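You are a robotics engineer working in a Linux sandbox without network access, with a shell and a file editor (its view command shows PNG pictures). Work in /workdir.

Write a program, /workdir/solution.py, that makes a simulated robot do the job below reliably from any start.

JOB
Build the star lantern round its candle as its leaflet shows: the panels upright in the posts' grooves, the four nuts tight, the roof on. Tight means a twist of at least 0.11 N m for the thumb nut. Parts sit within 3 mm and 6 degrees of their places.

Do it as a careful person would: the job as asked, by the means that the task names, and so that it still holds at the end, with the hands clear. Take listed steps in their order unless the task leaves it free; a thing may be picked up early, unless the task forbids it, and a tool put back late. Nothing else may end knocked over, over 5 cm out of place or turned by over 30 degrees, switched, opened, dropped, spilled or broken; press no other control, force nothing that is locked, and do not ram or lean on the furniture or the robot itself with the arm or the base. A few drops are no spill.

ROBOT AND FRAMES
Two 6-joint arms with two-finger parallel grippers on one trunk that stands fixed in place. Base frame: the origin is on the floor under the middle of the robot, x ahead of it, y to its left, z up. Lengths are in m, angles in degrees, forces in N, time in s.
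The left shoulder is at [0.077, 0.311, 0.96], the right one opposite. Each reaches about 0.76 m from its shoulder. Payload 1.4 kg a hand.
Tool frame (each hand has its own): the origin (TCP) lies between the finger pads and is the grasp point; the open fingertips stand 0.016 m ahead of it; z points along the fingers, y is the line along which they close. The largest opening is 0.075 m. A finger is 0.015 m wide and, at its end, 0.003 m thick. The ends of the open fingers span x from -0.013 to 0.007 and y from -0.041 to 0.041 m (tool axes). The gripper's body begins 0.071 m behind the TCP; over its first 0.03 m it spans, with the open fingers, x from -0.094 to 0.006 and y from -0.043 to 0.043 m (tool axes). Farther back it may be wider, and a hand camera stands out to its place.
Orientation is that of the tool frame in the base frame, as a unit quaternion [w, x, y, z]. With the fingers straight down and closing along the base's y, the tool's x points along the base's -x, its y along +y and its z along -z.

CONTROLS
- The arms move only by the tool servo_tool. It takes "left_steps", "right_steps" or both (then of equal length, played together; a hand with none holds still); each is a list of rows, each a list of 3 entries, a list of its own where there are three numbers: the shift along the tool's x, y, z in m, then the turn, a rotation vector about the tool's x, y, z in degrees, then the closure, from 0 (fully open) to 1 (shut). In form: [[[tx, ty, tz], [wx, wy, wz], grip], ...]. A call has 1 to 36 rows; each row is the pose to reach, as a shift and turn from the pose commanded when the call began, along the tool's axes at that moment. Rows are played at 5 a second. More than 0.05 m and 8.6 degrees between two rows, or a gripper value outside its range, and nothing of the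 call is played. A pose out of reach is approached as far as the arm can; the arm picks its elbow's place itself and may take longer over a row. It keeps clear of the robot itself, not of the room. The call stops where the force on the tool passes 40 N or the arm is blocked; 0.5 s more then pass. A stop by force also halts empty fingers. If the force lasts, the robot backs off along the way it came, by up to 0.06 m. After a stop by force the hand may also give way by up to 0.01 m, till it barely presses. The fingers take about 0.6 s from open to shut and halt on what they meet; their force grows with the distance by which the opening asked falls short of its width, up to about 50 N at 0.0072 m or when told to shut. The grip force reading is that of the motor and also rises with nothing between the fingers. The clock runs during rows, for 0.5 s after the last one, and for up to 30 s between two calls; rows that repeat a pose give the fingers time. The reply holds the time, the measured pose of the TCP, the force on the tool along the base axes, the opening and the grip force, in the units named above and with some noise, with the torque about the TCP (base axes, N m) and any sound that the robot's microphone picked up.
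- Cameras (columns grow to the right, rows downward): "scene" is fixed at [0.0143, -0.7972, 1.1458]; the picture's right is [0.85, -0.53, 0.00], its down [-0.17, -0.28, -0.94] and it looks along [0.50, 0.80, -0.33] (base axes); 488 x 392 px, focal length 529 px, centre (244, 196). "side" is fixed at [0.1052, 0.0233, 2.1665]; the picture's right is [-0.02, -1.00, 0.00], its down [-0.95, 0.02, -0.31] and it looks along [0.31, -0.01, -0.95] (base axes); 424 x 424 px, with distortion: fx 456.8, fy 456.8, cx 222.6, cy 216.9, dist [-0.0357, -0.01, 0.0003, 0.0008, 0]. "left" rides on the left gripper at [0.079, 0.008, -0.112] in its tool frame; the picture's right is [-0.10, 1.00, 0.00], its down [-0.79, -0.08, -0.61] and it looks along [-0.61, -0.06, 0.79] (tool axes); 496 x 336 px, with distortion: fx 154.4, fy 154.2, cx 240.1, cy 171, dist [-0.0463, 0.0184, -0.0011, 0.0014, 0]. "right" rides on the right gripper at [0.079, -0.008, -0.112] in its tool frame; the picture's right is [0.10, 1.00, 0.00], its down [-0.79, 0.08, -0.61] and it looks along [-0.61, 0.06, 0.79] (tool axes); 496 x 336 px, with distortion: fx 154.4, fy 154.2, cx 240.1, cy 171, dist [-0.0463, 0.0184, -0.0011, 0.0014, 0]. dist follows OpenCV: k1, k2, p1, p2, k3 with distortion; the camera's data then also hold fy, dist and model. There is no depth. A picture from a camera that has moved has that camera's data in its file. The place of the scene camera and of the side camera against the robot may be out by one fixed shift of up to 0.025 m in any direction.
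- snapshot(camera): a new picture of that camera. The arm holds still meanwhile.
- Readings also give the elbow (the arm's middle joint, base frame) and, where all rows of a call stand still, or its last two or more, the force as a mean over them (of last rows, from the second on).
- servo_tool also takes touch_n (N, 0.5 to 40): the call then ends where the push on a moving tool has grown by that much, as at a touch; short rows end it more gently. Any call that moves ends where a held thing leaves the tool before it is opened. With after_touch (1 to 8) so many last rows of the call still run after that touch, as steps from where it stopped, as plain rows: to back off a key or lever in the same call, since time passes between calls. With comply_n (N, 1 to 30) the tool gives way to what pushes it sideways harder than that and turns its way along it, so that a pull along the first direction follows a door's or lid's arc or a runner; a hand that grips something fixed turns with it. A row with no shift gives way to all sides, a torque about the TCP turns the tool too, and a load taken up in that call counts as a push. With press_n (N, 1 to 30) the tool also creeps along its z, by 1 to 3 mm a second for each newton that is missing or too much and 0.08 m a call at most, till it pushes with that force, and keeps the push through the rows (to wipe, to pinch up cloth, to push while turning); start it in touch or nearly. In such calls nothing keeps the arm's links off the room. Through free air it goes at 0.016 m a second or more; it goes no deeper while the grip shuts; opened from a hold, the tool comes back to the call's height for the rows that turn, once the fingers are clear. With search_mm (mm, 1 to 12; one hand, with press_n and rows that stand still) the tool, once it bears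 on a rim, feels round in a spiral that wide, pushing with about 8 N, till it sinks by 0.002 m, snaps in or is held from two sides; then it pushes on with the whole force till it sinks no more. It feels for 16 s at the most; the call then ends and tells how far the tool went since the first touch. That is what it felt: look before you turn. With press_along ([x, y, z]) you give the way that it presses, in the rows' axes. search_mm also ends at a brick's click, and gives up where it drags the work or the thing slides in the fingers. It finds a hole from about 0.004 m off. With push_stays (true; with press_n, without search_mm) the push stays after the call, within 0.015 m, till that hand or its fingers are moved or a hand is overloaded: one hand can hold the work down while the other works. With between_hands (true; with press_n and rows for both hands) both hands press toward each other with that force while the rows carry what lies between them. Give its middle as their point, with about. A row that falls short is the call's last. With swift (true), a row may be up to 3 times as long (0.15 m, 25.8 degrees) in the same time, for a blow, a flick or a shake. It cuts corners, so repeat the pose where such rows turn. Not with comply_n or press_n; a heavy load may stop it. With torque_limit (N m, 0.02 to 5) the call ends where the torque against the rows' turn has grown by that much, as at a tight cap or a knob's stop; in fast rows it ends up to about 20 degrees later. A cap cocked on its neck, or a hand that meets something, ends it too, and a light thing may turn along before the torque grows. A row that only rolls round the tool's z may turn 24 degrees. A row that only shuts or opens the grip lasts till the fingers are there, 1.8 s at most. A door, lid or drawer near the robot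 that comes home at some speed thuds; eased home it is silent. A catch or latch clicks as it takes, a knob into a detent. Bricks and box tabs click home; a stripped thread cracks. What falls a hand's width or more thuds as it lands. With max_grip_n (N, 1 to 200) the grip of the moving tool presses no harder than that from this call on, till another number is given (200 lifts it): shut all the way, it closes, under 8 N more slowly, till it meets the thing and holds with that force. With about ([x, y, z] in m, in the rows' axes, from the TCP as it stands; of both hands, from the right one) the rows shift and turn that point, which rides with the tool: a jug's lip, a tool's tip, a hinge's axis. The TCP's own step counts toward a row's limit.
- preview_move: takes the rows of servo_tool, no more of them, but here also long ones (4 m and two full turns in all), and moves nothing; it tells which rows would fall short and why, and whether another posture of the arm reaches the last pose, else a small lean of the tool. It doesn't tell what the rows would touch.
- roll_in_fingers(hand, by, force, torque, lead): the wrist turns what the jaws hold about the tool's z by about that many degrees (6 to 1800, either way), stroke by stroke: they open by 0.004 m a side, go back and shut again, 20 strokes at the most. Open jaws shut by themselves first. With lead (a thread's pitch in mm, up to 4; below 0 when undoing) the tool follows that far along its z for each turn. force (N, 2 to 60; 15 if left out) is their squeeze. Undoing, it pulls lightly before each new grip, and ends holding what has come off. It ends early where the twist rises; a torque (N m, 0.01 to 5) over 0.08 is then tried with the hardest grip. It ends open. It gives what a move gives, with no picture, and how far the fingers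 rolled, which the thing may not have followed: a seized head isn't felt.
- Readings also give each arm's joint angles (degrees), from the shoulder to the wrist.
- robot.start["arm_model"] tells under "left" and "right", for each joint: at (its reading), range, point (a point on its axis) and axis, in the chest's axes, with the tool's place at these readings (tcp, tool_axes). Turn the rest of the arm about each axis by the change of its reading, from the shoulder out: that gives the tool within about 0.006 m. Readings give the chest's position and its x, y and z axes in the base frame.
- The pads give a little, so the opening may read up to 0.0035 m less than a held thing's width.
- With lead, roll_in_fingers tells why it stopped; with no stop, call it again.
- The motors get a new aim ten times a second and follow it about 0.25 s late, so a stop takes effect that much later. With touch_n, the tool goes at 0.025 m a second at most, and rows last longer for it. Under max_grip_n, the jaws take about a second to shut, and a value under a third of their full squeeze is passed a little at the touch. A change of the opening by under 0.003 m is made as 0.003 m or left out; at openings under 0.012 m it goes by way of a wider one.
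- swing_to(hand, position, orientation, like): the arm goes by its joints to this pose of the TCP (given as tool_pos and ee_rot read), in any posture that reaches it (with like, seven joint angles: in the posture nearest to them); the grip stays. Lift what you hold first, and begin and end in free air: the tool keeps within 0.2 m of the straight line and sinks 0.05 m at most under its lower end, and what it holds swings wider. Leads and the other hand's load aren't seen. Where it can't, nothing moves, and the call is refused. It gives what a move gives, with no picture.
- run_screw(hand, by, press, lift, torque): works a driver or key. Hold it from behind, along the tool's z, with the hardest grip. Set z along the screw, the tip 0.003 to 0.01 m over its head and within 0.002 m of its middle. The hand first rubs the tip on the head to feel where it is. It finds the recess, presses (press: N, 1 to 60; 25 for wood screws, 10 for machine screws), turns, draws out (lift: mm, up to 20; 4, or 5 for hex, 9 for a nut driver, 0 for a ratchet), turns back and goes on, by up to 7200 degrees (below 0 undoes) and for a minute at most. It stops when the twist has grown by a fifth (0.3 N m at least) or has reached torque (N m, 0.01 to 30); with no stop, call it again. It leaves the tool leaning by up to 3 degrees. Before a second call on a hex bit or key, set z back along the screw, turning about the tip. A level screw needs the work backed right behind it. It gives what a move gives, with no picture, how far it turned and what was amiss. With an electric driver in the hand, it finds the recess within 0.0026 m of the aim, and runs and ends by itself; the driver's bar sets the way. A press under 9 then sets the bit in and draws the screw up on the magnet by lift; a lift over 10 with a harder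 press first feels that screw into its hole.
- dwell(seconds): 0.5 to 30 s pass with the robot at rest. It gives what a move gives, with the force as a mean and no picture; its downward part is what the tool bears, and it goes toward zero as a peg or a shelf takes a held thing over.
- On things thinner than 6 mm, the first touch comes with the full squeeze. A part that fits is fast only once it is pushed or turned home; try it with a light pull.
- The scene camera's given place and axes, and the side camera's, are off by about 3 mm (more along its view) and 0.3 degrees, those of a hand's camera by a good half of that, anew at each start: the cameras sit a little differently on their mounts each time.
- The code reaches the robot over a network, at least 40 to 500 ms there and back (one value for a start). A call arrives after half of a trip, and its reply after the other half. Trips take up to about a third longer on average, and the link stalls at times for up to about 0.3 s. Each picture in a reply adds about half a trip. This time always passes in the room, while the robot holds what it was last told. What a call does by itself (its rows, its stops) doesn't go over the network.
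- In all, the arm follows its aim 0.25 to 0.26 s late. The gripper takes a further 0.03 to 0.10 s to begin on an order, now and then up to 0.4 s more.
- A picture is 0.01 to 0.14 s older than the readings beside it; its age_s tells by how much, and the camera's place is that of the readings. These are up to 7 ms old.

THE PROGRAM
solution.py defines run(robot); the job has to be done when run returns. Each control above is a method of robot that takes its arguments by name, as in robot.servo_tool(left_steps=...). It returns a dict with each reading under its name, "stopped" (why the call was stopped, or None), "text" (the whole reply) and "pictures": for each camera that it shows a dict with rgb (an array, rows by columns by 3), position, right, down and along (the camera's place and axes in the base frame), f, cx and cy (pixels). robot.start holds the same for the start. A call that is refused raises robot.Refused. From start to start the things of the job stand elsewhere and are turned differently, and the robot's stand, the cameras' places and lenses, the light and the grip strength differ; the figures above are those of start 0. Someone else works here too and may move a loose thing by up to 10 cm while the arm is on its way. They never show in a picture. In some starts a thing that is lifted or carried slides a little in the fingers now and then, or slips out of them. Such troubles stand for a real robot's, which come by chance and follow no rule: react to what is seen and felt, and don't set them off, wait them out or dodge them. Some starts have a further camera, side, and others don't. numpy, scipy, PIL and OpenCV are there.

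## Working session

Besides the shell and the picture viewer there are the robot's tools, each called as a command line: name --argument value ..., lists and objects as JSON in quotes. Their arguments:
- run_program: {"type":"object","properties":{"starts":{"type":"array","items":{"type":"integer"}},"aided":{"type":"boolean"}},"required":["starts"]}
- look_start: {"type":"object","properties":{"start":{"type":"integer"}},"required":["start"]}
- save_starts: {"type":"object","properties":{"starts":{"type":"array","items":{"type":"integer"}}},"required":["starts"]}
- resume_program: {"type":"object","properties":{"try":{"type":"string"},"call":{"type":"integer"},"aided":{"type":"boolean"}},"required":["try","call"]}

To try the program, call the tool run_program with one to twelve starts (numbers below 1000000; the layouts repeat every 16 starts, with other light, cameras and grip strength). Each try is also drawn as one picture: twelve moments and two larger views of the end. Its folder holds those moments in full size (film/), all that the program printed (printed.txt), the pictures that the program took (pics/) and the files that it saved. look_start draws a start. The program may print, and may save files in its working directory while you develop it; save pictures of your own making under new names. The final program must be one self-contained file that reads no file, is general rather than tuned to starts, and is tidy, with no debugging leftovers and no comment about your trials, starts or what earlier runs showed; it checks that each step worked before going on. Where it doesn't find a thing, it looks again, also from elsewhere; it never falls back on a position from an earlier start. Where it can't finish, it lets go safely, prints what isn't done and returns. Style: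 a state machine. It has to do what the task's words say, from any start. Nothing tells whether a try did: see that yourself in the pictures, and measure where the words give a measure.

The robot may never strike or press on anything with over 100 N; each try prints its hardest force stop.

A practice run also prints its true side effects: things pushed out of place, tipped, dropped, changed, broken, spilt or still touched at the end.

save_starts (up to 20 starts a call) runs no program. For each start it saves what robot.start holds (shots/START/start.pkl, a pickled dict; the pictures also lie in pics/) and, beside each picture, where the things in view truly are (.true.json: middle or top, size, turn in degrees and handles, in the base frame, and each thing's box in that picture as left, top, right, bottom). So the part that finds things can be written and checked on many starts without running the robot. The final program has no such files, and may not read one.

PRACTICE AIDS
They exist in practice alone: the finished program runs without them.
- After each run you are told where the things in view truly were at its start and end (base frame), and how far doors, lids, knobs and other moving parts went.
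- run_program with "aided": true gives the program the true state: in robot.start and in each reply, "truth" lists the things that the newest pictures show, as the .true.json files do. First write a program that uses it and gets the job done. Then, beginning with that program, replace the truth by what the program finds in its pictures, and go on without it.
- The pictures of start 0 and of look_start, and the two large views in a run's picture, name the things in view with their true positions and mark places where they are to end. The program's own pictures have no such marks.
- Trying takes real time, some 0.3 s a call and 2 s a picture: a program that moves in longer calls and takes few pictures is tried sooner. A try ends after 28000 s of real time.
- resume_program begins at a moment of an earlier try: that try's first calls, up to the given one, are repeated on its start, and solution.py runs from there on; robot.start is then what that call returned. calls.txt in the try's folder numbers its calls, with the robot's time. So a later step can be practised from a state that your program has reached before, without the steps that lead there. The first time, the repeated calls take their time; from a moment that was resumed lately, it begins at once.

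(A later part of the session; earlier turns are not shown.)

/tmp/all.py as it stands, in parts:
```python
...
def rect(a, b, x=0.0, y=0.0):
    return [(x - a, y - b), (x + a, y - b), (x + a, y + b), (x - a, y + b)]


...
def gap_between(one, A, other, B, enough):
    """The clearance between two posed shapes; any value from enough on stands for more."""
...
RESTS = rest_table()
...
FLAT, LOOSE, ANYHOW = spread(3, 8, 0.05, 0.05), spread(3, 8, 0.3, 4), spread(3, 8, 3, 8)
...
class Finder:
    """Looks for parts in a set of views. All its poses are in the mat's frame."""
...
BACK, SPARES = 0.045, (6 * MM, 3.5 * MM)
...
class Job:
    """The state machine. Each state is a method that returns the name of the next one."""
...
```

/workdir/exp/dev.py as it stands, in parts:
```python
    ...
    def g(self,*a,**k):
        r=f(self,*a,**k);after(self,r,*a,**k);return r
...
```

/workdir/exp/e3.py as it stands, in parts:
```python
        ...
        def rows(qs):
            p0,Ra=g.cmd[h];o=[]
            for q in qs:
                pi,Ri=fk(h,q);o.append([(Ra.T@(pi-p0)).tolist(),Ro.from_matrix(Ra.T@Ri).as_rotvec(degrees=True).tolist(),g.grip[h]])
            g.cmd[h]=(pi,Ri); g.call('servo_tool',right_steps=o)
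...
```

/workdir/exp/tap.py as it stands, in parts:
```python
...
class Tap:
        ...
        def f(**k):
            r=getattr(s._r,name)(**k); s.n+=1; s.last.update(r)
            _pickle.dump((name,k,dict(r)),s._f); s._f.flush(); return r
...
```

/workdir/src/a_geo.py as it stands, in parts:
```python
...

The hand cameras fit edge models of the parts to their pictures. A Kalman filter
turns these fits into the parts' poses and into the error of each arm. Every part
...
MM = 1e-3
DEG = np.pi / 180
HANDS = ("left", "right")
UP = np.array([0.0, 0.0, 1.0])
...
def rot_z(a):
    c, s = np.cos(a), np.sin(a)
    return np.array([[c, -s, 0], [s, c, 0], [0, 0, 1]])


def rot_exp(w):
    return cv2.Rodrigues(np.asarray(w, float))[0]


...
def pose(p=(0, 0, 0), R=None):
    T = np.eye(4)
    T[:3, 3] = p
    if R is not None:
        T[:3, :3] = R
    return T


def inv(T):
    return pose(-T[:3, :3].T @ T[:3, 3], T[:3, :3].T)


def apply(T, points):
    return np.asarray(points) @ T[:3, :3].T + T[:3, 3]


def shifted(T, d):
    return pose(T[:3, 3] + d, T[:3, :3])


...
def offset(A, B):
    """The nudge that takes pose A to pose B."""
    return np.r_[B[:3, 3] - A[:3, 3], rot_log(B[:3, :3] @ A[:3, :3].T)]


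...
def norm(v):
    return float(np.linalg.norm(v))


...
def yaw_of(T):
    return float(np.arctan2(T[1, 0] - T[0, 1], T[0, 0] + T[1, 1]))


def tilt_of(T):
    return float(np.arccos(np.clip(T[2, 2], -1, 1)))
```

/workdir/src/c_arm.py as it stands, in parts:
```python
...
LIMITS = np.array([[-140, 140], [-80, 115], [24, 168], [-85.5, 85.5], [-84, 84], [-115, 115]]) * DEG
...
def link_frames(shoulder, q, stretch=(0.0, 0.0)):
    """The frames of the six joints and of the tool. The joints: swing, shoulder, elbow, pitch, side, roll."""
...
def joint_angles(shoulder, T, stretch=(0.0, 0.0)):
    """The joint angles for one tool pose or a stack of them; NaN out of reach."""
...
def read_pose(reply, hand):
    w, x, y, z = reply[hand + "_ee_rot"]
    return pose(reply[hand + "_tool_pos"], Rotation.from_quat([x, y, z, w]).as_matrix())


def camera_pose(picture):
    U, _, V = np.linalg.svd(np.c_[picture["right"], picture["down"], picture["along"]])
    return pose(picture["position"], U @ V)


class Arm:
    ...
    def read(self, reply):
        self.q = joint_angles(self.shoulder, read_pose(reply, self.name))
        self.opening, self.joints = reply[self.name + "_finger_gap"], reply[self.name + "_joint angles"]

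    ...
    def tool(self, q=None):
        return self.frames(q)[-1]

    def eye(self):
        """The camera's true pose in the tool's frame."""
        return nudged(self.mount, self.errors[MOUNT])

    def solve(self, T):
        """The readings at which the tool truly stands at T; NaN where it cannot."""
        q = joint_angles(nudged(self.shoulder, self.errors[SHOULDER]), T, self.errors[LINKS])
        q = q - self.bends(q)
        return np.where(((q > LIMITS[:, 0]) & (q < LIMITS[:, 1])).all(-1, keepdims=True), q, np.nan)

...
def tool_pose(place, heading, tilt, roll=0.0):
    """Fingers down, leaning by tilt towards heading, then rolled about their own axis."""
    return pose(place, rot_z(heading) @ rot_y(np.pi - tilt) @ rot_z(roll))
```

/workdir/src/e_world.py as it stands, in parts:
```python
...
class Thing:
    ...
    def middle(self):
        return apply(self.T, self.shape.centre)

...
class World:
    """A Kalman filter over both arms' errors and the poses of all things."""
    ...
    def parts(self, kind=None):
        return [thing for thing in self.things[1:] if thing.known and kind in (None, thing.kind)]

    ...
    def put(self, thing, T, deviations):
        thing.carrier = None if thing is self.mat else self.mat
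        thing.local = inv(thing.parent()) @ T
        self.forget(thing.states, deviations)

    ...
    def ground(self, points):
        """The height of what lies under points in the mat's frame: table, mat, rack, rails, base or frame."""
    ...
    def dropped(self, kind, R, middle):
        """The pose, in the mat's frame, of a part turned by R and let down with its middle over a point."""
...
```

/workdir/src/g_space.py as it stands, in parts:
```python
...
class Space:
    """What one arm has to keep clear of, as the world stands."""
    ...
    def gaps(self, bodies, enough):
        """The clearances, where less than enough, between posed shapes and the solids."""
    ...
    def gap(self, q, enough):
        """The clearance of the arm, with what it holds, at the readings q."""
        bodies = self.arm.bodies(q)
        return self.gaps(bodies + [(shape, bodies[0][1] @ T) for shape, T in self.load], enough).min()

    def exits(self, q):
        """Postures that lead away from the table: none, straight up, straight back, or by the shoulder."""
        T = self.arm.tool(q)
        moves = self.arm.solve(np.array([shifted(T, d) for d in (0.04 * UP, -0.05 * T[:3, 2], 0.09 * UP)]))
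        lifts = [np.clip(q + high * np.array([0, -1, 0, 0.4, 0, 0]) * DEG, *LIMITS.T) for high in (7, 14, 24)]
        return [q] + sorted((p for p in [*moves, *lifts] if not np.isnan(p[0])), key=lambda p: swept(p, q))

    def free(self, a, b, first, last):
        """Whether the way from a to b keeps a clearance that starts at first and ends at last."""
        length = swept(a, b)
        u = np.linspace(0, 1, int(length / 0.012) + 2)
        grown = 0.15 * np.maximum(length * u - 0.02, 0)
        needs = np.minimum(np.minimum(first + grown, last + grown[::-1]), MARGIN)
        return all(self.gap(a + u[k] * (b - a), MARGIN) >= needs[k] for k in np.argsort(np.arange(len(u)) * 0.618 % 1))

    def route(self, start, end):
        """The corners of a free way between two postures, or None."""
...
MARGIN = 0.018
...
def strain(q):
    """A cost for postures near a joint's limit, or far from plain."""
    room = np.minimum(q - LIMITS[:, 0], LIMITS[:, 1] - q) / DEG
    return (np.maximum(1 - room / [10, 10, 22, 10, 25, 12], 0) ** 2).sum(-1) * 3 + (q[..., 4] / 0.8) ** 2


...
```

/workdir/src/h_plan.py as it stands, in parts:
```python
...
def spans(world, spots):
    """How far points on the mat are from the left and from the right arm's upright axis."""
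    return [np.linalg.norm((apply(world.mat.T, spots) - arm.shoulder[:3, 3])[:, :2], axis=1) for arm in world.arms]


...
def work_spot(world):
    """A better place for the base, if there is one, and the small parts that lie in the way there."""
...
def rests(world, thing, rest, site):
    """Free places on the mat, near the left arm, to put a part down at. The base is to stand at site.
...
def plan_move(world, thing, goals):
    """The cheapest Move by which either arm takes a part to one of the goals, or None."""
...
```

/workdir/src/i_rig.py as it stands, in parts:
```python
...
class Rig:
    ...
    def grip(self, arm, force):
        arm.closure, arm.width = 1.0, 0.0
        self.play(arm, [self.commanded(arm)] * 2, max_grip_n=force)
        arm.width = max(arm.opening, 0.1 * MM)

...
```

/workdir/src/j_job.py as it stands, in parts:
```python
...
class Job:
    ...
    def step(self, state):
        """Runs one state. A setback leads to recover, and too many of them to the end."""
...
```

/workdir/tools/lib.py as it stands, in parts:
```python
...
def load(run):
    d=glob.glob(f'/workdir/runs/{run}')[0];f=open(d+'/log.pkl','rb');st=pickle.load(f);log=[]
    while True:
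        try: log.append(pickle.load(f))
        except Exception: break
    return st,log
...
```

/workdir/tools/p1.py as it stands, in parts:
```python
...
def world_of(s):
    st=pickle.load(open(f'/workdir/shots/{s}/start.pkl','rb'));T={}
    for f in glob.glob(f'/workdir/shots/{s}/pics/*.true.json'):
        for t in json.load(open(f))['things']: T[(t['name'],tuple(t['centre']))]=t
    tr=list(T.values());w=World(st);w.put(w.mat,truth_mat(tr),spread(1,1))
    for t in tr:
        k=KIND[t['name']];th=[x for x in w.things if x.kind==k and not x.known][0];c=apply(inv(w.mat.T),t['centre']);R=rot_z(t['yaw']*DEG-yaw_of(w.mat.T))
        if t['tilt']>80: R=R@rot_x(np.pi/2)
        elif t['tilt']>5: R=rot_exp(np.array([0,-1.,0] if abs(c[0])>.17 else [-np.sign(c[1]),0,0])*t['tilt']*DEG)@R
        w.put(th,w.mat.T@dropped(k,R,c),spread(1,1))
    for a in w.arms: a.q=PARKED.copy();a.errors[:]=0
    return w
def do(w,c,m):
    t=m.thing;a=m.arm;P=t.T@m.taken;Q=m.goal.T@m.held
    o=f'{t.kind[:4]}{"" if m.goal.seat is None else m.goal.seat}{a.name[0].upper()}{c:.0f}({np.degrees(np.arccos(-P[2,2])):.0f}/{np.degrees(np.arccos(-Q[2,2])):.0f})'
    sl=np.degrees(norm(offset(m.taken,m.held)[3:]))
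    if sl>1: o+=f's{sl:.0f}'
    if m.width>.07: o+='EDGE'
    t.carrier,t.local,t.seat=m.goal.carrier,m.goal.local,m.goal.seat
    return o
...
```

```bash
        return "choose" if thing.seat is None else "check"

    def check(self):
        """Judges by the last look whether the part has come home."""
        thing, goal = self.thing, self.move.goal
        if thing.kind == "nut" and not thing.done:
            return "screw"
        miss = offset(goal.T, thing.T)
        if thing.kind == "nut" or (norm(miss[:2]) < 3 * MM and miss[2] < 2.2 * MM and tilt_of(thing.T) < 5 * DEG):
            thing.done = True
            return "choose"
        if thing.kind in PRESS_SPOTS and self.move not in self.pressed:
            return "press"
        thing.seat = None
        self.world.hand_over(thing, self.world.mat)
        self.move = None
        raise Trouble(f"the {thing.kind} has not come home")

    def press(self):
        """Pushes a part that stands too high down with the tips of the shut fingers."""
        world, rig, thing = self.world, self.rig, self.thing
        self.pressed.add(self.move)
        depth = max(self.height(), 0)
        point = max(apply(thing.T, np.array(PRESS_SPOTS[thing.kind]) * MM), key=lambda point: point[2])
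        found = plan_press(world, thing, point, depth)
        if found:
            arm, T = found
            rig.fingers(arm, 0)
            self.reach(arm, shifted(T, 0.025 * UP), [T])
            self.steer(arm, lambda: shifted(T, 5 * MM * UP), 1.5 * MM)
            rig.line(arm, shifted(T, -UP * (depth + 6 * MM)), GENTLE, 3 * MM)
            rig.line(arm, shifted(T, 0.04 * UP), step=7 * MM)
            world.lose(thing)
            if not self.sight_in_seat(rig.look(*world.arms), 0, depth + 5 * MM):
                raise Trouble(f"the {thing.kind} is not in its seat")
        return "check"

    # ---- states: the nuts

    def round_nut(self, high, held):
        """The tool's poses round the rod, by the angle that it is turned on."""
        T = shifted(self.move.goal.T, UP * high)
        return lambda angle: T @ pose(R=rot_z(-angle)) @ held

    def free_turn(self, path):
        """The widest range of angles over which the hand can follow a path round the rod."""
        arm, space = self.move.arm, Space(self.world, self.move.arm, [self.thing], alone=True)

        def free(angle):
            q = arm.solve(path(angle))
            return strain(q) < TURNING_STRAIN and space.gaps(arm.bodies(q, self.move.parting), 3 * MM).min() > MM

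        angles = np.arange(-240, 241, 6) * DEG
        runs = [list(run) for fine, run in itertools.groupby(angles, free) if fine]
        return [(run[0], run[-1]) for run in runs]

    def thread(self):
        """Sets the nut on the rod's tip and gives it its first turn."""
        world, rig, move = self.world, self.rig, self.move
        arm, nut = move.arm, move.thing
        rig.stir(arm, self.holding(-2.5 * MM), 1.0 * MM)
        self.watch(*move.eyes)
        self.park(world.other(arm))
        path = self.round_nut(-3 * MM, inv(nut.local))
        self.turned = max([last for first, last in self.free_turn(path) if first < 15 * DEG], default=0)
        if self.turned < 45 * DEG:
            raise Trouble("there is no room to turn the nut")
        rig.turn(arm, path, 0, self.turned, 12 * DEG)
        self.open_hand()
        nut.seat = move.goal.seat
        move.held, move.parting = move.taken, move.opened(5 * MM)
        rig.fingers(arm, move.parting)
        move.strokes = 0
        return "screw"

    def come_round_nut(self):
        """Takes the open hand back to the start of a stroke, and looks. Returns the stroke's first and last angle."""
        world, rig, move = self.world, self.rig, self.move
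        arm, nut = move.arm, move.thing

        def path():
            return self.round_nut(1 * MM - NUT_TRAVEL, move.held)

        first, last = max(self.free_turn(path()), key=lambda run: run[1] - run[0], default=(0, 0))
        if last - first < 45 * DEG:
            raise Trouble("there is no room to turn the nut")
        if norm((path()(0) - arm.tool())[:3, 3]) > 0.015:
            rig.fingers(arm, move.parting)
            self.reach(arm, shifted(path()(first), 0.03 * UP), [path()(angle) for angle in np.linspace(first, last, 5)])
            rig.look(arm)
            rig.line(arm, path()(first), GENTLE)
        else:
            now = self.turned + wrap(yaw_of(path()(self.turned) @ inv(arm.tool())))
            rig.turn(arm, path(), now, first, 22 * DEG)
        world.loosen(world.base, spread(1.5, 1.5, 0, 0))
        nut.local = shifted(move.goal.local, UP * self.height())
        world.forget(nut.states, spread(0.3, 0, 1, 0.5))
        views = rig.look(arm)
        world.follow(world.base, views, PUSH)
        if sum(merit(views, nut.shape, nut.T, world.screens(nut))[1:]) < 0.45:
            raise Trouble("the nut is not on its rod")
        if norm((path()(first) - arm.tool())[:2, 3]) > 2 * MM:
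            rig.line(arm, path()(first), GENTLE)
        self.turned = first
        return path(), first, last

    def screw(self):
        """One stroke with a light grip, which slips before the lantern would turn along."""
        rig, move = self.rig, self.move
        path, first, last = self.come_round_nut()
        if self.height() < 0.8 * MM - NUT_TRAVEL and move.strokes_down > 1:
            return "tighten"
        move.strokes_down += self.height() < 0.8 * MM - NUT_TRAVEL
        move.strokes += 1
        if move.strokes > 45:
            raise Trouble("the nut does not run down")
        rig.grip(move.arm, 9)
        self.turned = last
        with contextlib.suppress(Stopped):
            rig.turn(move.arm, path, first, last, 14 * DEG, torque_limit=0.08)
        self.open_hand()
        return "screw"

    def tighten(self):
        self.thing.done = True
        return "release"

    # ---- states: setbacks and the end

    def recover(self):
        """Gets clear after a setback, and finds out how things stand."""
        world, rig, move, thing = self.world, self.rig, self.move, self.thing
        world.loosen(world.mat, spread(2, 0.4, 0, 0))
        if move is None or not move.begun:
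            return "choose"
        arm = move.arm
        if world.base.known and thing is not world.base:
            world.loosen(world.base, spread(2, 2, 0, 0))
        if thing.held and arm.holds:
            if not world.base.known:
                self.seek(world.base)
            elif norm((thing.T - move.goal.T)[:2, 3]) < 0.015 and self.height() < move.rise:
                rig.line(arm, shifted(arm.tool(), UP * (move.rise - self.height())), GENTLE, fade=False)
            world.loosen(thing, 2 * CREEP, move.pinch)
            self.watch(arm)
            if self.quitting or self.setbacks[thing] % 3 == 0:
                move.turn_back()
            return "carry"
        at_seat = move.goal.seat is not None and world.base.known and norm((move.goal.T @ move.held - arm.tool())[:2, 3]) < 0.03
        world.lose(thing)
        self.move = None
        arm.droop, arm.width = np.zeros(6), 0.0
        rig.play(arm, [arm.q])
        rig.fingers(arm, move.parting if at_seat else move.opening)
        back = shifted(arm.tool(), move.retreat if at_seat else -BACK * arm.tool()[:3, 2])
        if not np.isnan(arm.solve(back)[0]):
            rig.line(arm, back, step=7 * MM)
        if at_seat:
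            self.move = move
            views = self.views_of(landmarks(thing.shape, move.goal.T), 2, 0.14)
            if self.sight_in_seat(views, -NUT_TRAVEL * (thing.kind == "nut"), move.entry + 2 * MM):
                return "check"
        return "choose"

    def let_go(self):
        """Lets a part that cannot be put back down on whatever lies under it."""
        for arm in self.world.arms:
            for thing in [thing for thing in self.world.parts() if thing.carrier is arm]:
                drop = apply(thing.T, thing.shape.tips)[:, 2].min() - self.world.mat.T[2, 3]
                with contextlib.suppress(Trouble):
                    self.rig.line(arm, shifted(arm.tool(), -UP * drop), touch_n=5)
                self.world.hand_over(thing, self.world.mat)
            if arm.width:
                self.rig.fingers(arm, min(arm.width + 0.012, 0.075))
                self.rig.line(arm, shifted(arm.tool(), 0.04 * UP))
        return "finish"

    def finish(self):
        """Tells what is not done, and takes the hands away."""
        undone = collections.Counter(thing.kind for thing in self.world.things[2:] if not thing.done)
        print("not done: " + ", ".join(f"{undone[kind]} {kind}" for kind in STEPS if undone[kind]) if undone
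              else "the lantern is built")
        self.quitting = True
        for arm in self.world.arms:
            with contextlib.suppress(Trouble):
                self.park(arm)
        return None


def run(robot):
    job, state = Job(robot), "orient"
    while state:
        state = job.step(state)
E
cat > /tmp/e4.py <<'E'
import sys;sys.path.insert(0,'/workdir/tools')
from ed import *
sub('e',("        self.done = False\n\n","        self.done, self.searches = False, 0\n\n"),
("            thing.last_seen = apply(inv(self.mat.T), thing.middle)[:2]\n","            thing.last_seen, thing.searches = inv(self.mat.T) @ thing.T, 0\n"))
sub('h',("        self.stop, self.opening, self.parting, self.retreat = 0.0, None, None, None\n","        self.stop, self.opening, self.parting, self.retreat = 0.0, None, None, None\n        self.begun, self.eyes, self.strokes, self.strokes_down = False, [arm], 0, 0\n"))
E
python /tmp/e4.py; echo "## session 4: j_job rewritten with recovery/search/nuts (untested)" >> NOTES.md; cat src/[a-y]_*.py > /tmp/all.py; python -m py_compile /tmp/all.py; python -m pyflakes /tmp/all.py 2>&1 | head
```

```text
python3.13: No module named pyflakes
```

```bash
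cd /workdir; cat > tools/fake.py <<'E'
# fake.py faultrate layouts... : kinematic dry run of the state machine, perception stubbed
exec(open('/workdir/tools/p1.py').read().split("def do(")[0])
import traceback,builtins,resource
V=int(os.environ.get('V',0));O=[]
def print(*a): O.append('{'+' '.join(map(str,a))+'}')
class Refused(Exception): pass
class Fake:
    Refused=Refused
    def __init__(s,st,rate,seed):
        s.start=st;s.r=dict(st);s.aim={h:read_pose(st,h) for h in HANDS};s.t=0;s.rate=rate;s.rng=np.random.default_rng(seed);s.empty=False;s.n=0;s.lies={}
    def reply(s,stop=None):
        r=dict(s.r);r['stopped']=stop
        for h in HANDS:
            x,y,z,w=Rotation.from_matrix(s.aim[h][:3,:3]).as_quat();r[h+'_tool_pos']=s.aim[h][:3,3];r[h+'_ee_rot']=[w,x,y,z]
        return r
    def swing_to(s,hand,position,orientation,like):
        assert len(like)==7;json.dumps([position,orientation,like]);w,x,y,z=orientation;s.aim[hand]=pose(position,Rotation.from_quat([x,y,z,w]).as_matrix());return s.reply()
    def roll_in_fingers(s,hand,**k): s.r[hand+'_finger_gap']=.025;r=s.reply();r['text']='';return r
    def dwell(s,**k): return s.reply()
    def snapshot(s,camera): s.t+=.7;s.n+=1;return {'pictures':{camera:None}}
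    def servo_tool(s,swift=False,**k):
        h=[h for h in HANDS if h+'_steps' in k][0];rows=k[h+'_steps'];json.dumps(k);assert 0<len(rows)<=36;s.t+=.2*len(rows)+.7;s.n+=1
        P=[np.eye(4)]+[pose(r[0],rot_exp(np.array(r[1])*DEG)) for r in rows];m=3 if swift else 1
        for a,b in zip(P,P[1:]):
            d=offset(a,b);assert norm(d[:3])<.05*m and norm(d[3:])<8.6*DEG*m,('row too long',d)
        arm=s.job.world.arms[HANDS.index(h)];q=joint_angles(arm.shoulder,s.aim[h]@np.array(P))
        if not((q>LIMITS[:,0]-2*DEG)&(q<LIMITS[:,1]+2*DEG)).all(): O.append('{LIMIT}')
        s.aim[h]=s.aim[h]@P[-1];g=rows[-1][2];assert 0<=g<=1;mv=s.job.move;key=h+'_finger_gap'
        if g<1: s.r[key]=.075*(1-g)
        elif 'max_grip_n' in k: s.r[key]=mv.width-.0005
        elif not arm.width: s.r[key]=0
        if s.rng.random()<s.rate and s.state not in('survey','finish'):
            t=s.job.thing
            if arm.width and t.held and t.kind!='base' and s.rng.random()<.7:
                s.r[key]=0;O.append('SLIP');w=s.job.world;rest=RESTS[t.kind][s.rng.integers(t.kind=='panel',len(RESTS[t.kind]))][0]
                for _ in range(999):
                    T=w.dropped(t.kind,rot_z(s.rng.uniform(0,6.3))@rest,np.clip(apply(inv(w.mat.T),t.middle)[:2]+s.rng.normal(0,.07,2),(-.16,-.36),(.08,.36)))
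                    if T[2,3]<.05 and Space(w,arm,alone=True).gaps([(t.shape,w.mat.T@shifted(T,UP*.006))],.005).min()>.004 and w.ground(apply(T,t.shape.tips)).max()<=0: break
                s.lies[t]=T;O.append(f'tilt{np.degrees(tilt_of(T)):.0f}')
                return s.reply('slip')
            O.append('STOP');return s.reply('stop')
        return s.reply()
class FV:
    def __init__(s,arm): s.eye=(arm.tool()@arm.eye())[:3,3];s.arm=arm
World.view=lambda w,p,arm:FV(arm)
def observe(w,views,widest=40):
    if R.state=='screw' and R.job.thing.known and not R.job.thing.held:
        t=R.job.thing;t.local[2,3]=max(t.local[2,3]-.002,.107)
World.observe=observe;World.follow=lambda *a:(.5,.8)
def merit(views,shape,T,screens): return (0,0,0) if R.job.thing in R.lies else (100-T[2,3]*10,.5,.8)
def find(f,things,low,high,needed):
    t=things[0];T=R.lies.pop(t,t.last_seen)
    if T is not None: f.world.put(t,f.mat@T,FLAT)
Finder.find=find
rate=float(sys.argv[1])
for s in map(int,sys.argv[2:]):
    t0=time.time();O.clear();st=pickle.load(open(f'/workdir/shots/{s%16}/start.pkl','rb'));R=Fake(st,rate,s);job=R.job=Job(R);w=job.world=job.rig.world=world_of(s%16)
    for a in w.arms: a.aim=R.aim[a.name]=link_frames(a.shoulder,a.q)[-1];a.mount=inv(read_pose(st,a.name))@camera_pose(st['pictures'][a.name])
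    n=[t for t in w.things if not t.known]
    for t in n:
        for x,y in itertools.product((-100,-60,-140,0),(-200,-150,-250,200,-300,-100,0)):
            T=w.mat.T@pose((x*MM,y*MM,0))
            if all(gap_between(t.shape,T,o.shape,o.T,.03)>=.03 for o in w.parts()): w.put(t,T,FLAT);break
    state='choose'
    try:
        while state:
            R.state=state;m=job.move
            if state=='take':
                P=m.thing.T@m.taken;Q=m.goal.T@m.held;sl=np.degrees(norm(offset(m.taken,m.held)[3:]))
                O.append(f'{m.thing.kind[:4]}{"~" if m.goal.seat is None else m.goal.seat}{m.arm.name[0].upper()}({np.degrees(np.arccos(-P[2,2])):.0f}/{np.degrees(np.arccos(-Q[2,2])):.0f})'+(f's{sl:.0f}' if sl>1 else '')+(f'E{m.stop*1e3:.0f}' if m.stop else ''))
            if V: O.append(state)
            old=state;state=job.step(state)
            if old=='thread' and state=='screw': O.append(f'<{np.degrees(job.turned):.0f}>')
    except Exception: O.append(traceback.format_exc()[-1100:])
    builtins.print(s,*O,f'| t={R.t:.0f} n={R.n} cpu={time.time()-t0:.0f} mem={resource.getrusage(0).ru_maxrss>>10}',flush=True)
E
export OMP_NUM_THREADS=1 OPENBLAS_NUM_THREADS=1; python tools/fake.py 0 9 0 > /tmp/a.txt 2>&1 & python tools/fake.py 0 2 11 > /tmp/b.txt 2>&1; wait; cat /tmp/a.txt /tmp/b.txt
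```

```text
Traceback (most recent call last):
  File "/workdir/tools/fake.py", line 57, in <module>
    t0=time.time();O.clear();st=pickle.load(open(f'/workdir/shots/{s%16}/start.pkl','rb'));R=Fake(st,rate,s);job=R.job=Job(R);w=job.world=job.rig.world=world_of(s%16)
                                                                                                                                                        ~~~~~~~~^^^^^^
  File "<string>", line 11, in world_of
NameError: name 'dropped' is not defined. Did you mean: 'Stopped'?
Traceback (most recent call last):
  File "/workdir/tools/fake.py", line 57, in <module>
    t0=time.time();O.clear();st=pickle.load(open(f'/workdir/shots/{s%16}/start.pkl','rb'));R=Fake(st,rate,s);job=R.job=Job(R);w=job.world=job.rig.world=world_of(s%16)
                                                                                                                                                        ~~~~~~~~^^^^^^
  File "<string>", line 11, in world_of
NameError: name 'dropped' is not defined. Did you mean: 'Stopped'?
```

```bash
cd /workdir; sed -i 's/w.mat.T@dropped(/w.mat.T@w.dropped(/' tools/p1.py; export OMP_NUM_THREADS=1 OPENBLAS_NUM_THREADS=1; python tools/fake.py 0 9 0 > /tmp/a.txt 2>&1 & python tools/fake.py 0 2 11 > /tmp/b.txt 2>&1; wait; cat /tmp/a.txt /tmp/b.txt
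```

```text
9 base~L(0/0) cup0L(18/18) cand0L(6/6) post1L(6/6) post2L(12/12) post0L(24/24) post3L(24/24) pane1L(0/0) pane0L(7/6)s3 pane3L(18/18)E34 pane2L(30/30)E35 fram0R(12/12) nut0L(0/0) <204> nut2R(0/0) <54> {LIMIT} {LIMIT} {LIMIT} nut~R(0/0) nut1L(0/0) <198> nut~R(0/0) nut3L(0/0) <72> {LIMIT} {LIMIT} roof0R(24/24) {LIMIT} {the lantern is built} | t=1442 n=647 cpu=51 mem=225
0 nut~L(0/0) base~R(0/0) cup0L(18/18) cand0L(6/6) post0L(6/6) post1L(12/12) post3L(24/24) post2L(24/24) pane0L(0/0) pane3L(7/6)s3 pane2L(18/18)E34 pane1L(30/30)E35 fram0R(12/12) nut0L(0/0) <204> nut1R(0/0) <54> nut~R(0/0) nut3L(0/0) <204> nut~R(0/0) nut2L(0/0) <60> roof0R(11/24) {the lantern is built} | t=1478 n=670 cpu=56 mem=225
2 base~L(0/0) cup0L(18/18) cand~L(37/54) cand0L(6/6) post0L(0/0) post3L(0/0) post2L(12/12) post~L(6/6) post1L(12/12) pane3L(0/0) pane0L(6/6) pane2L(12/12) pane1L(18/18)E34 fram0R(0/0) nut1R(0/0) <216> nut0R(0/0) <216> nut~R(0/0) nut3L(0/0) <198> nut~R(0/0) nut2L(0/0) <60> roof0R(12/12) {the lantern is built} | t=1640 n=702 cpu=65 mem=227
11 cup~L(0/0) base~L(0/0) cup0L(18/18) cand0R(6/6) post3L(0/0) post2L(0/0) post1L(6/6) post0L(0/0) pane3L(0/0) pane2L(0/0) pane1L(6/6) pane0L(6/6) fram0R(0/0) nut0L(0/0) <198> nut3R(0/0) <198> nut~L(24/24) {setback in take: there is no free way} nut~L(24/24) {setback in take: there is no free way} nut1L(0/0) <216> nut~L(24/24) {setback in take: there is no free way} nut~L(24/24) {setback in take: there is no free way} nut~L(24/24) {setback in take: there is no free way} nut~L(24/24) {setback in take: there is no free way} nut~L(24/24) {setback in take: there is no free way} nut~L(24/24) {setback in take: there is no free way} nut~L(24/24) {setback in take: there is no free way} {not done: 1 nut, 1 roof} | t=1374 n=596 cpu=100 mem=227
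```

```bash
cd /workdir; cat > /tmp/t.py <<'E'
exec(open('/workdir/tools/p1.py').read().split("def do(")[0])
w=world_of(11);a=w.arms[0]
for d in np.arange(.25,.5,.02):
    q=a.solve(np.array([tool_pose((.06+d,.3,.749+.107+.018),0,0,r*DEG) for r in range(-120,121,10)]))
    print(round(d,2),''.join('#' if s<1.2 else '+' if s<3 else '-' if s<99 else ' ' for s in strain(q)),np.degrees(q[12]).round(0))
t=min(w.parts('nut'),key=lambda t:t.middle[0])
m=plan_move(w,t,rests(w,t,np.eye(3),w.base.local));T=t.T@m.taken;a=m.arm;a.opening=m.opening
q=a.solve(shifted(T,-T[:3,2]*BACK));S=Space(w,a);print(a.name,np.degrees(q),S.gap(q,.03),T[:3,2],T[:3,0])
for p in S.exits(q): print(np.degrees(p),S.gap(p,.03),S.free(q,p,S.gap(q,MARGIN)-1.5*MM,S.gap(p,MARGIN)-1.5*MM))
print(S.route(a.q,q))
for s in (0,9,2,8):
    w=world_of(s);g,bl=work_spot(w);print(s,g.T[:2,3],np.degrees(yaw_of(g.T)),g.cost,np.array(spans(w,apply(g.local,np.c_[rect(.042,.042),np.zeros(4)]))).round(3).tolist())
E
python /tmp/t.py
```

```text
0.25 ######################### [  0.  10. 119.  51.  -0.   0.]
0.27 +#######################+ [  0.  14. 114.  52.  -0.   0.]
0.29 +#######################+ [  0.  18. 108.  54.  -0.   0.]
0.31 +#######################+ [  0.  22. 103.  55.  -0.   0.]
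0.33 +#######################+ [ 0. 26. 97. 57. -0.  0.]
0.35 +#######################+ [ 0. 30. 91. 59. -0.  0.]
0.37 +#######################+ [ 0. 35. 84. 62. -0.  0.]
0.39 +#######################+ [ 0. 39. 76. 65. -0.  0.]
0.41 +#######################+ [ 0. 44. 67. 68. -0.  0.]
0.43 +#######################+ [ 0. 50. 57. 73. -0.  0.]
0.45 +#######################+ [ 0. 57. 44. 79. -0.  0.]
0.47  ######++       ++######  [nan nan nan nan nan nan]
0.49  ###+-             -+###  [nan nan nan nan nan nan]
left [-58.559  67.28   49.029  78.167  19.352 -52.078] 0.010134165808490688 [-0.406  0.028 -0.914] [-0.911  0.064  0.407]
[-58.559  67.28   49.029  78.167  19.352 -52.078] 0.010134165808490688 True
[-58.559  64.75   44.802  84.924  19.352 -52.078] 0.005851754196432097 False
[-58.559  60.28   49.029  80.967  19.352 -52.078] 0.005674116674299356 False
[-58.559  53.28   49.029  83.767  19.352 -52.078] 0.015799628536521244 False
[-58.559  43.28   49.029  85.5    19.352 -52.078] 0.029999999999999995 False
[array([-1.022,  1.174,  0.856,  1.364,  0.338, -0.909])]
0 [0.415 0.094] 0.0 10.600076239786906 [[0.399, 0.468, 0.43, 0.353], [0.471, 0.531, 0.59, 0.537]]
9 [0.411 0.096] -1.0 8.365376855159132 [[0.394, 0.464, 0.426, 0.349], [0.47, 0.528, 0.589, 0.537]]
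2 [0.389 0.042] -45.0 3.340970320549012 [[0.373, 0.457, 0.466, 0.384], [0.435, 0.434, 0.518, 0.519]]
8 [0.357 0.022] 0.0 9.77425831581809 [[0.409, 0.466, 0.413, 0.347], [0.379, 0.44, 0.497, 0.444]]
```

```bash
cd /workdir && ls -la . src exp tools && wc -l src/*.py
```

```text
.:
total 1312
drwxr-xr-x 11 agent agent    4096 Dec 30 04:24 .
drwxr-xr-x 22 root  root     4096 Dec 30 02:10 ..
drwxr-xr-x  2 agent agent    4096 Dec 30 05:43 __pycache__
drwxr-xr-x  2 agent agent    4096 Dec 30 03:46 exp
-rwxr-xr-x  1 agent agent     132 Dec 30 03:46 mk.sh
-rw-r--r--  1 agent agent 1184531 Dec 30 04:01 o.png
drwxr-xr-x  2 agent agent    4096 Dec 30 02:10 pics
-rw-r--r--  1 agent agent      16 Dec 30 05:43 resume.txt
drwxr-xr-x 31 agent agent    4096 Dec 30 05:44 runs
drwxr-xr-x 18 agent agent    4096 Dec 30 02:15 shots
-rw-r--r--  1 agent agent   95927 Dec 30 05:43 solution.py
drwxr-xr-x  2 agent agent    4096 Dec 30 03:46 src
drwxr-xr-x  3 agent agent    4096 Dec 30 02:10 start0
drwxr-xr-x  2 agent agent    4096 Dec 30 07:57 tools
drwxr-xr-x  2 agent agent    4096 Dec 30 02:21 view

exp:
total 700
drwxr-xr-x  2 agent agent   4096 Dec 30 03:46 .
drwxr-xr-x 11 agent agent   4096 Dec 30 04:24 ..
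-rw-r--r--  1 agent agent  18577 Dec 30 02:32 ba0.pkl
-rw-r--r--  1 agent agent   3628 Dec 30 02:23 base0.py
-rw-r--r--  1 agent agent   3151 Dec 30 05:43 dev.py
-rw-r--r--  1 agent agent   1513 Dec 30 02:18 e1.py
-rw-r--r--  1 agent agent   1828 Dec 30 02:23 e2.py
-rw-r--r--  1 agent agent   3008 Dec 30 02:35 e3.py
-rw-r--r--  1 agent agent   2357 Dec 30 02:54 e4.py
-rw-r--r--  1 agent agent   2876 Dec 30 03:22 e5.py
-rw-r--r--  1 agent agent   1582 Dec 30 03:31 e6.py
-rw-r--r--  1 agent agent 641629 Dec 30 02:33 err0.pkl
-rw-r--r--  1 agent agent   1260 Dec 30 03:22 pk.py
-rw-r--r--  1 agent agent    117 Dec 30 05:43 r1.py
-rw-r--r--  1 agent agent    637 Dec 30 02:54 tap.py

src:
total 136
drwxr-xr-x  2 agent agent  4096 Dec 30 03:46 .
drwxr-xr-x 11 agent agent  4096 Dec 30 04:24 ..
-rw-r--r--  1 agent agent  2365 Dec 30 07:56 a_geo.py
-rw-r--r--  1 agent agent 11994 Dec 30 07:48 b_shapes.py
-rw-r--r--  1 agent agent  6894 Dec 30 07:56 c_arm.py
-rw-r--r--  1 agent agent 12786 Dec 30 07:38 d_view.py
-rw-r--r--  1 agent agent 10887 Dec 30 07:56 e_world.py
-rw-r--r--  1 agent agent  9506 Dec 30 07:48 f_find.py
-rw-r--r--  1 agent agent  7255 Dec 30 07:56 g_space.py
-rw-r--r--  1 agent agent 15966 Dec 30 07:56 h_plan.py
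-rw-r--r--  1 agent agent  6654 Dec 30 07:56 i_rig.py
-rw-r--r--  1 agent agent 29772 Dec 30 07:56 j_job.py

tools:
total 168
drwxr-xr-x  2 agent agent 4096 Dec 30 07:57 .
drwxr-xr-x 11 agent agent 4096 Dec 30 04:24 ..
-rw-r--r--  1 agent agent 1131 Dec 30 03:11 b1.py
-rw-r--r--  1 agent agent 3139 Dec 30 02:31 ba0.py
-rw-r--r--  1 agent agent   84 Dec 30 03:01 c0.py
-rw-r--r--  1 agent agent 1754 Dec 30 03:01 c1.py
-rw-r--r--  1 agent agent 2203 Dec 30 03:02 c2.py
-rw-r--r--  1 agent agent  646 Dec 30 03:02 c3.py
-rw-r--r--  1 agent agent  952 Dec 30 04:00 d1.py
-rw-r--r--  1 agent agent 2338 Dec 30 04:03 d2.py
-rw-r--r--  1 agent agent  559 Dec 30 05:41 d3.py
-rw-r--r--  1 agent agent  666 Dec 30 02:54 dry.py
-rw-r--r--  1 agent agent  445 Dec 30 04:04 ed.py
-rw-r--r--  1 agent agent 1342 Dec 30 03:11 f1.py
-rw-r--r--  1 agent agent 2185 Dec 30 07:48 f2.py
-rw-r--r--  1 agent agent 4968 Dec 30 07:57 fake.py
-rw-r--r--  1 agent agent  494 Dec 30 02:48 g1.py
-rw-r--r--  1 agent agent 2856 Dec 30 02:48 g2.py
-rw-r--r--  1 agent agent 1021 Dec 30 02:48 g3.py
-rw-r--r--  1 agent agent 2335 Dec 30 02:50 g4.py
-rw-r--r--  1 agent agent  530 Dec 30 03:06 k1.py
-rw-r--r--  1 agent agent  719 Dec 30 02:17 kin0.py
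-rw-r--r--  1 agent agent  881 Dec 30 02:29 ld.py
-rw-r--r--  1 agent agent 1614 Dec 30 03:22 lib.py
-rw-r--r--  1 agent agent  814 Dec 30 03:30 m1.py
-rw-r--r--  1 agent agent  693 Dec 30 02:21 mont.py
-rw-r--r--  1 agent agent 2240 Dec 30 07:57 p1.py
-rw-r--r--  1 agent agent 2316 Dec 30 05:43 sh.py
-rw-r--r--  1 agent agent  405 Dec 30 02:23 t1.py
-rw-r--r--  1 agent agent  277 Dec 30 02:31 t2.py
-rw-r--r--  1 agent agent 1455 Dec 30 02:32 t3.py
-rw-r--r--  1 agent agent 2408 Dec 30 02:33 t4.py
-rw-r--r--  1 agent agent  430 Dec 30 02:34 t5.py
-rw-r--r--  1 agent agent 1098 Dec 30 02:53 t6.py
-rw-r--r--  1 agent agent  685 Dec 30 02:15 tr.py
-rw-r--r--  1 agent agent  919 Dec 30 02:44 tr2.py
-rw-r--r--  1 agent agent 9980 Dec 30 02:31 v0.py
-rw-r--r--  1 agent agent  594 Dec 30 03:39 z1.py
-rw-r--r--  1 agent agent  558 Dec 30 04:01 zm.py
   103 src/a_geo.py
   279 src/b_shapes.py
   150 src/c_arm.py
   238 src/d_view.py
   240 src/e_world.py
   171 src/f_find.py
   131 src/g_space.py
   298 src/h_plan.py
   135 src/i_rig.py
   608 src/j_job.py
  2353 total
```

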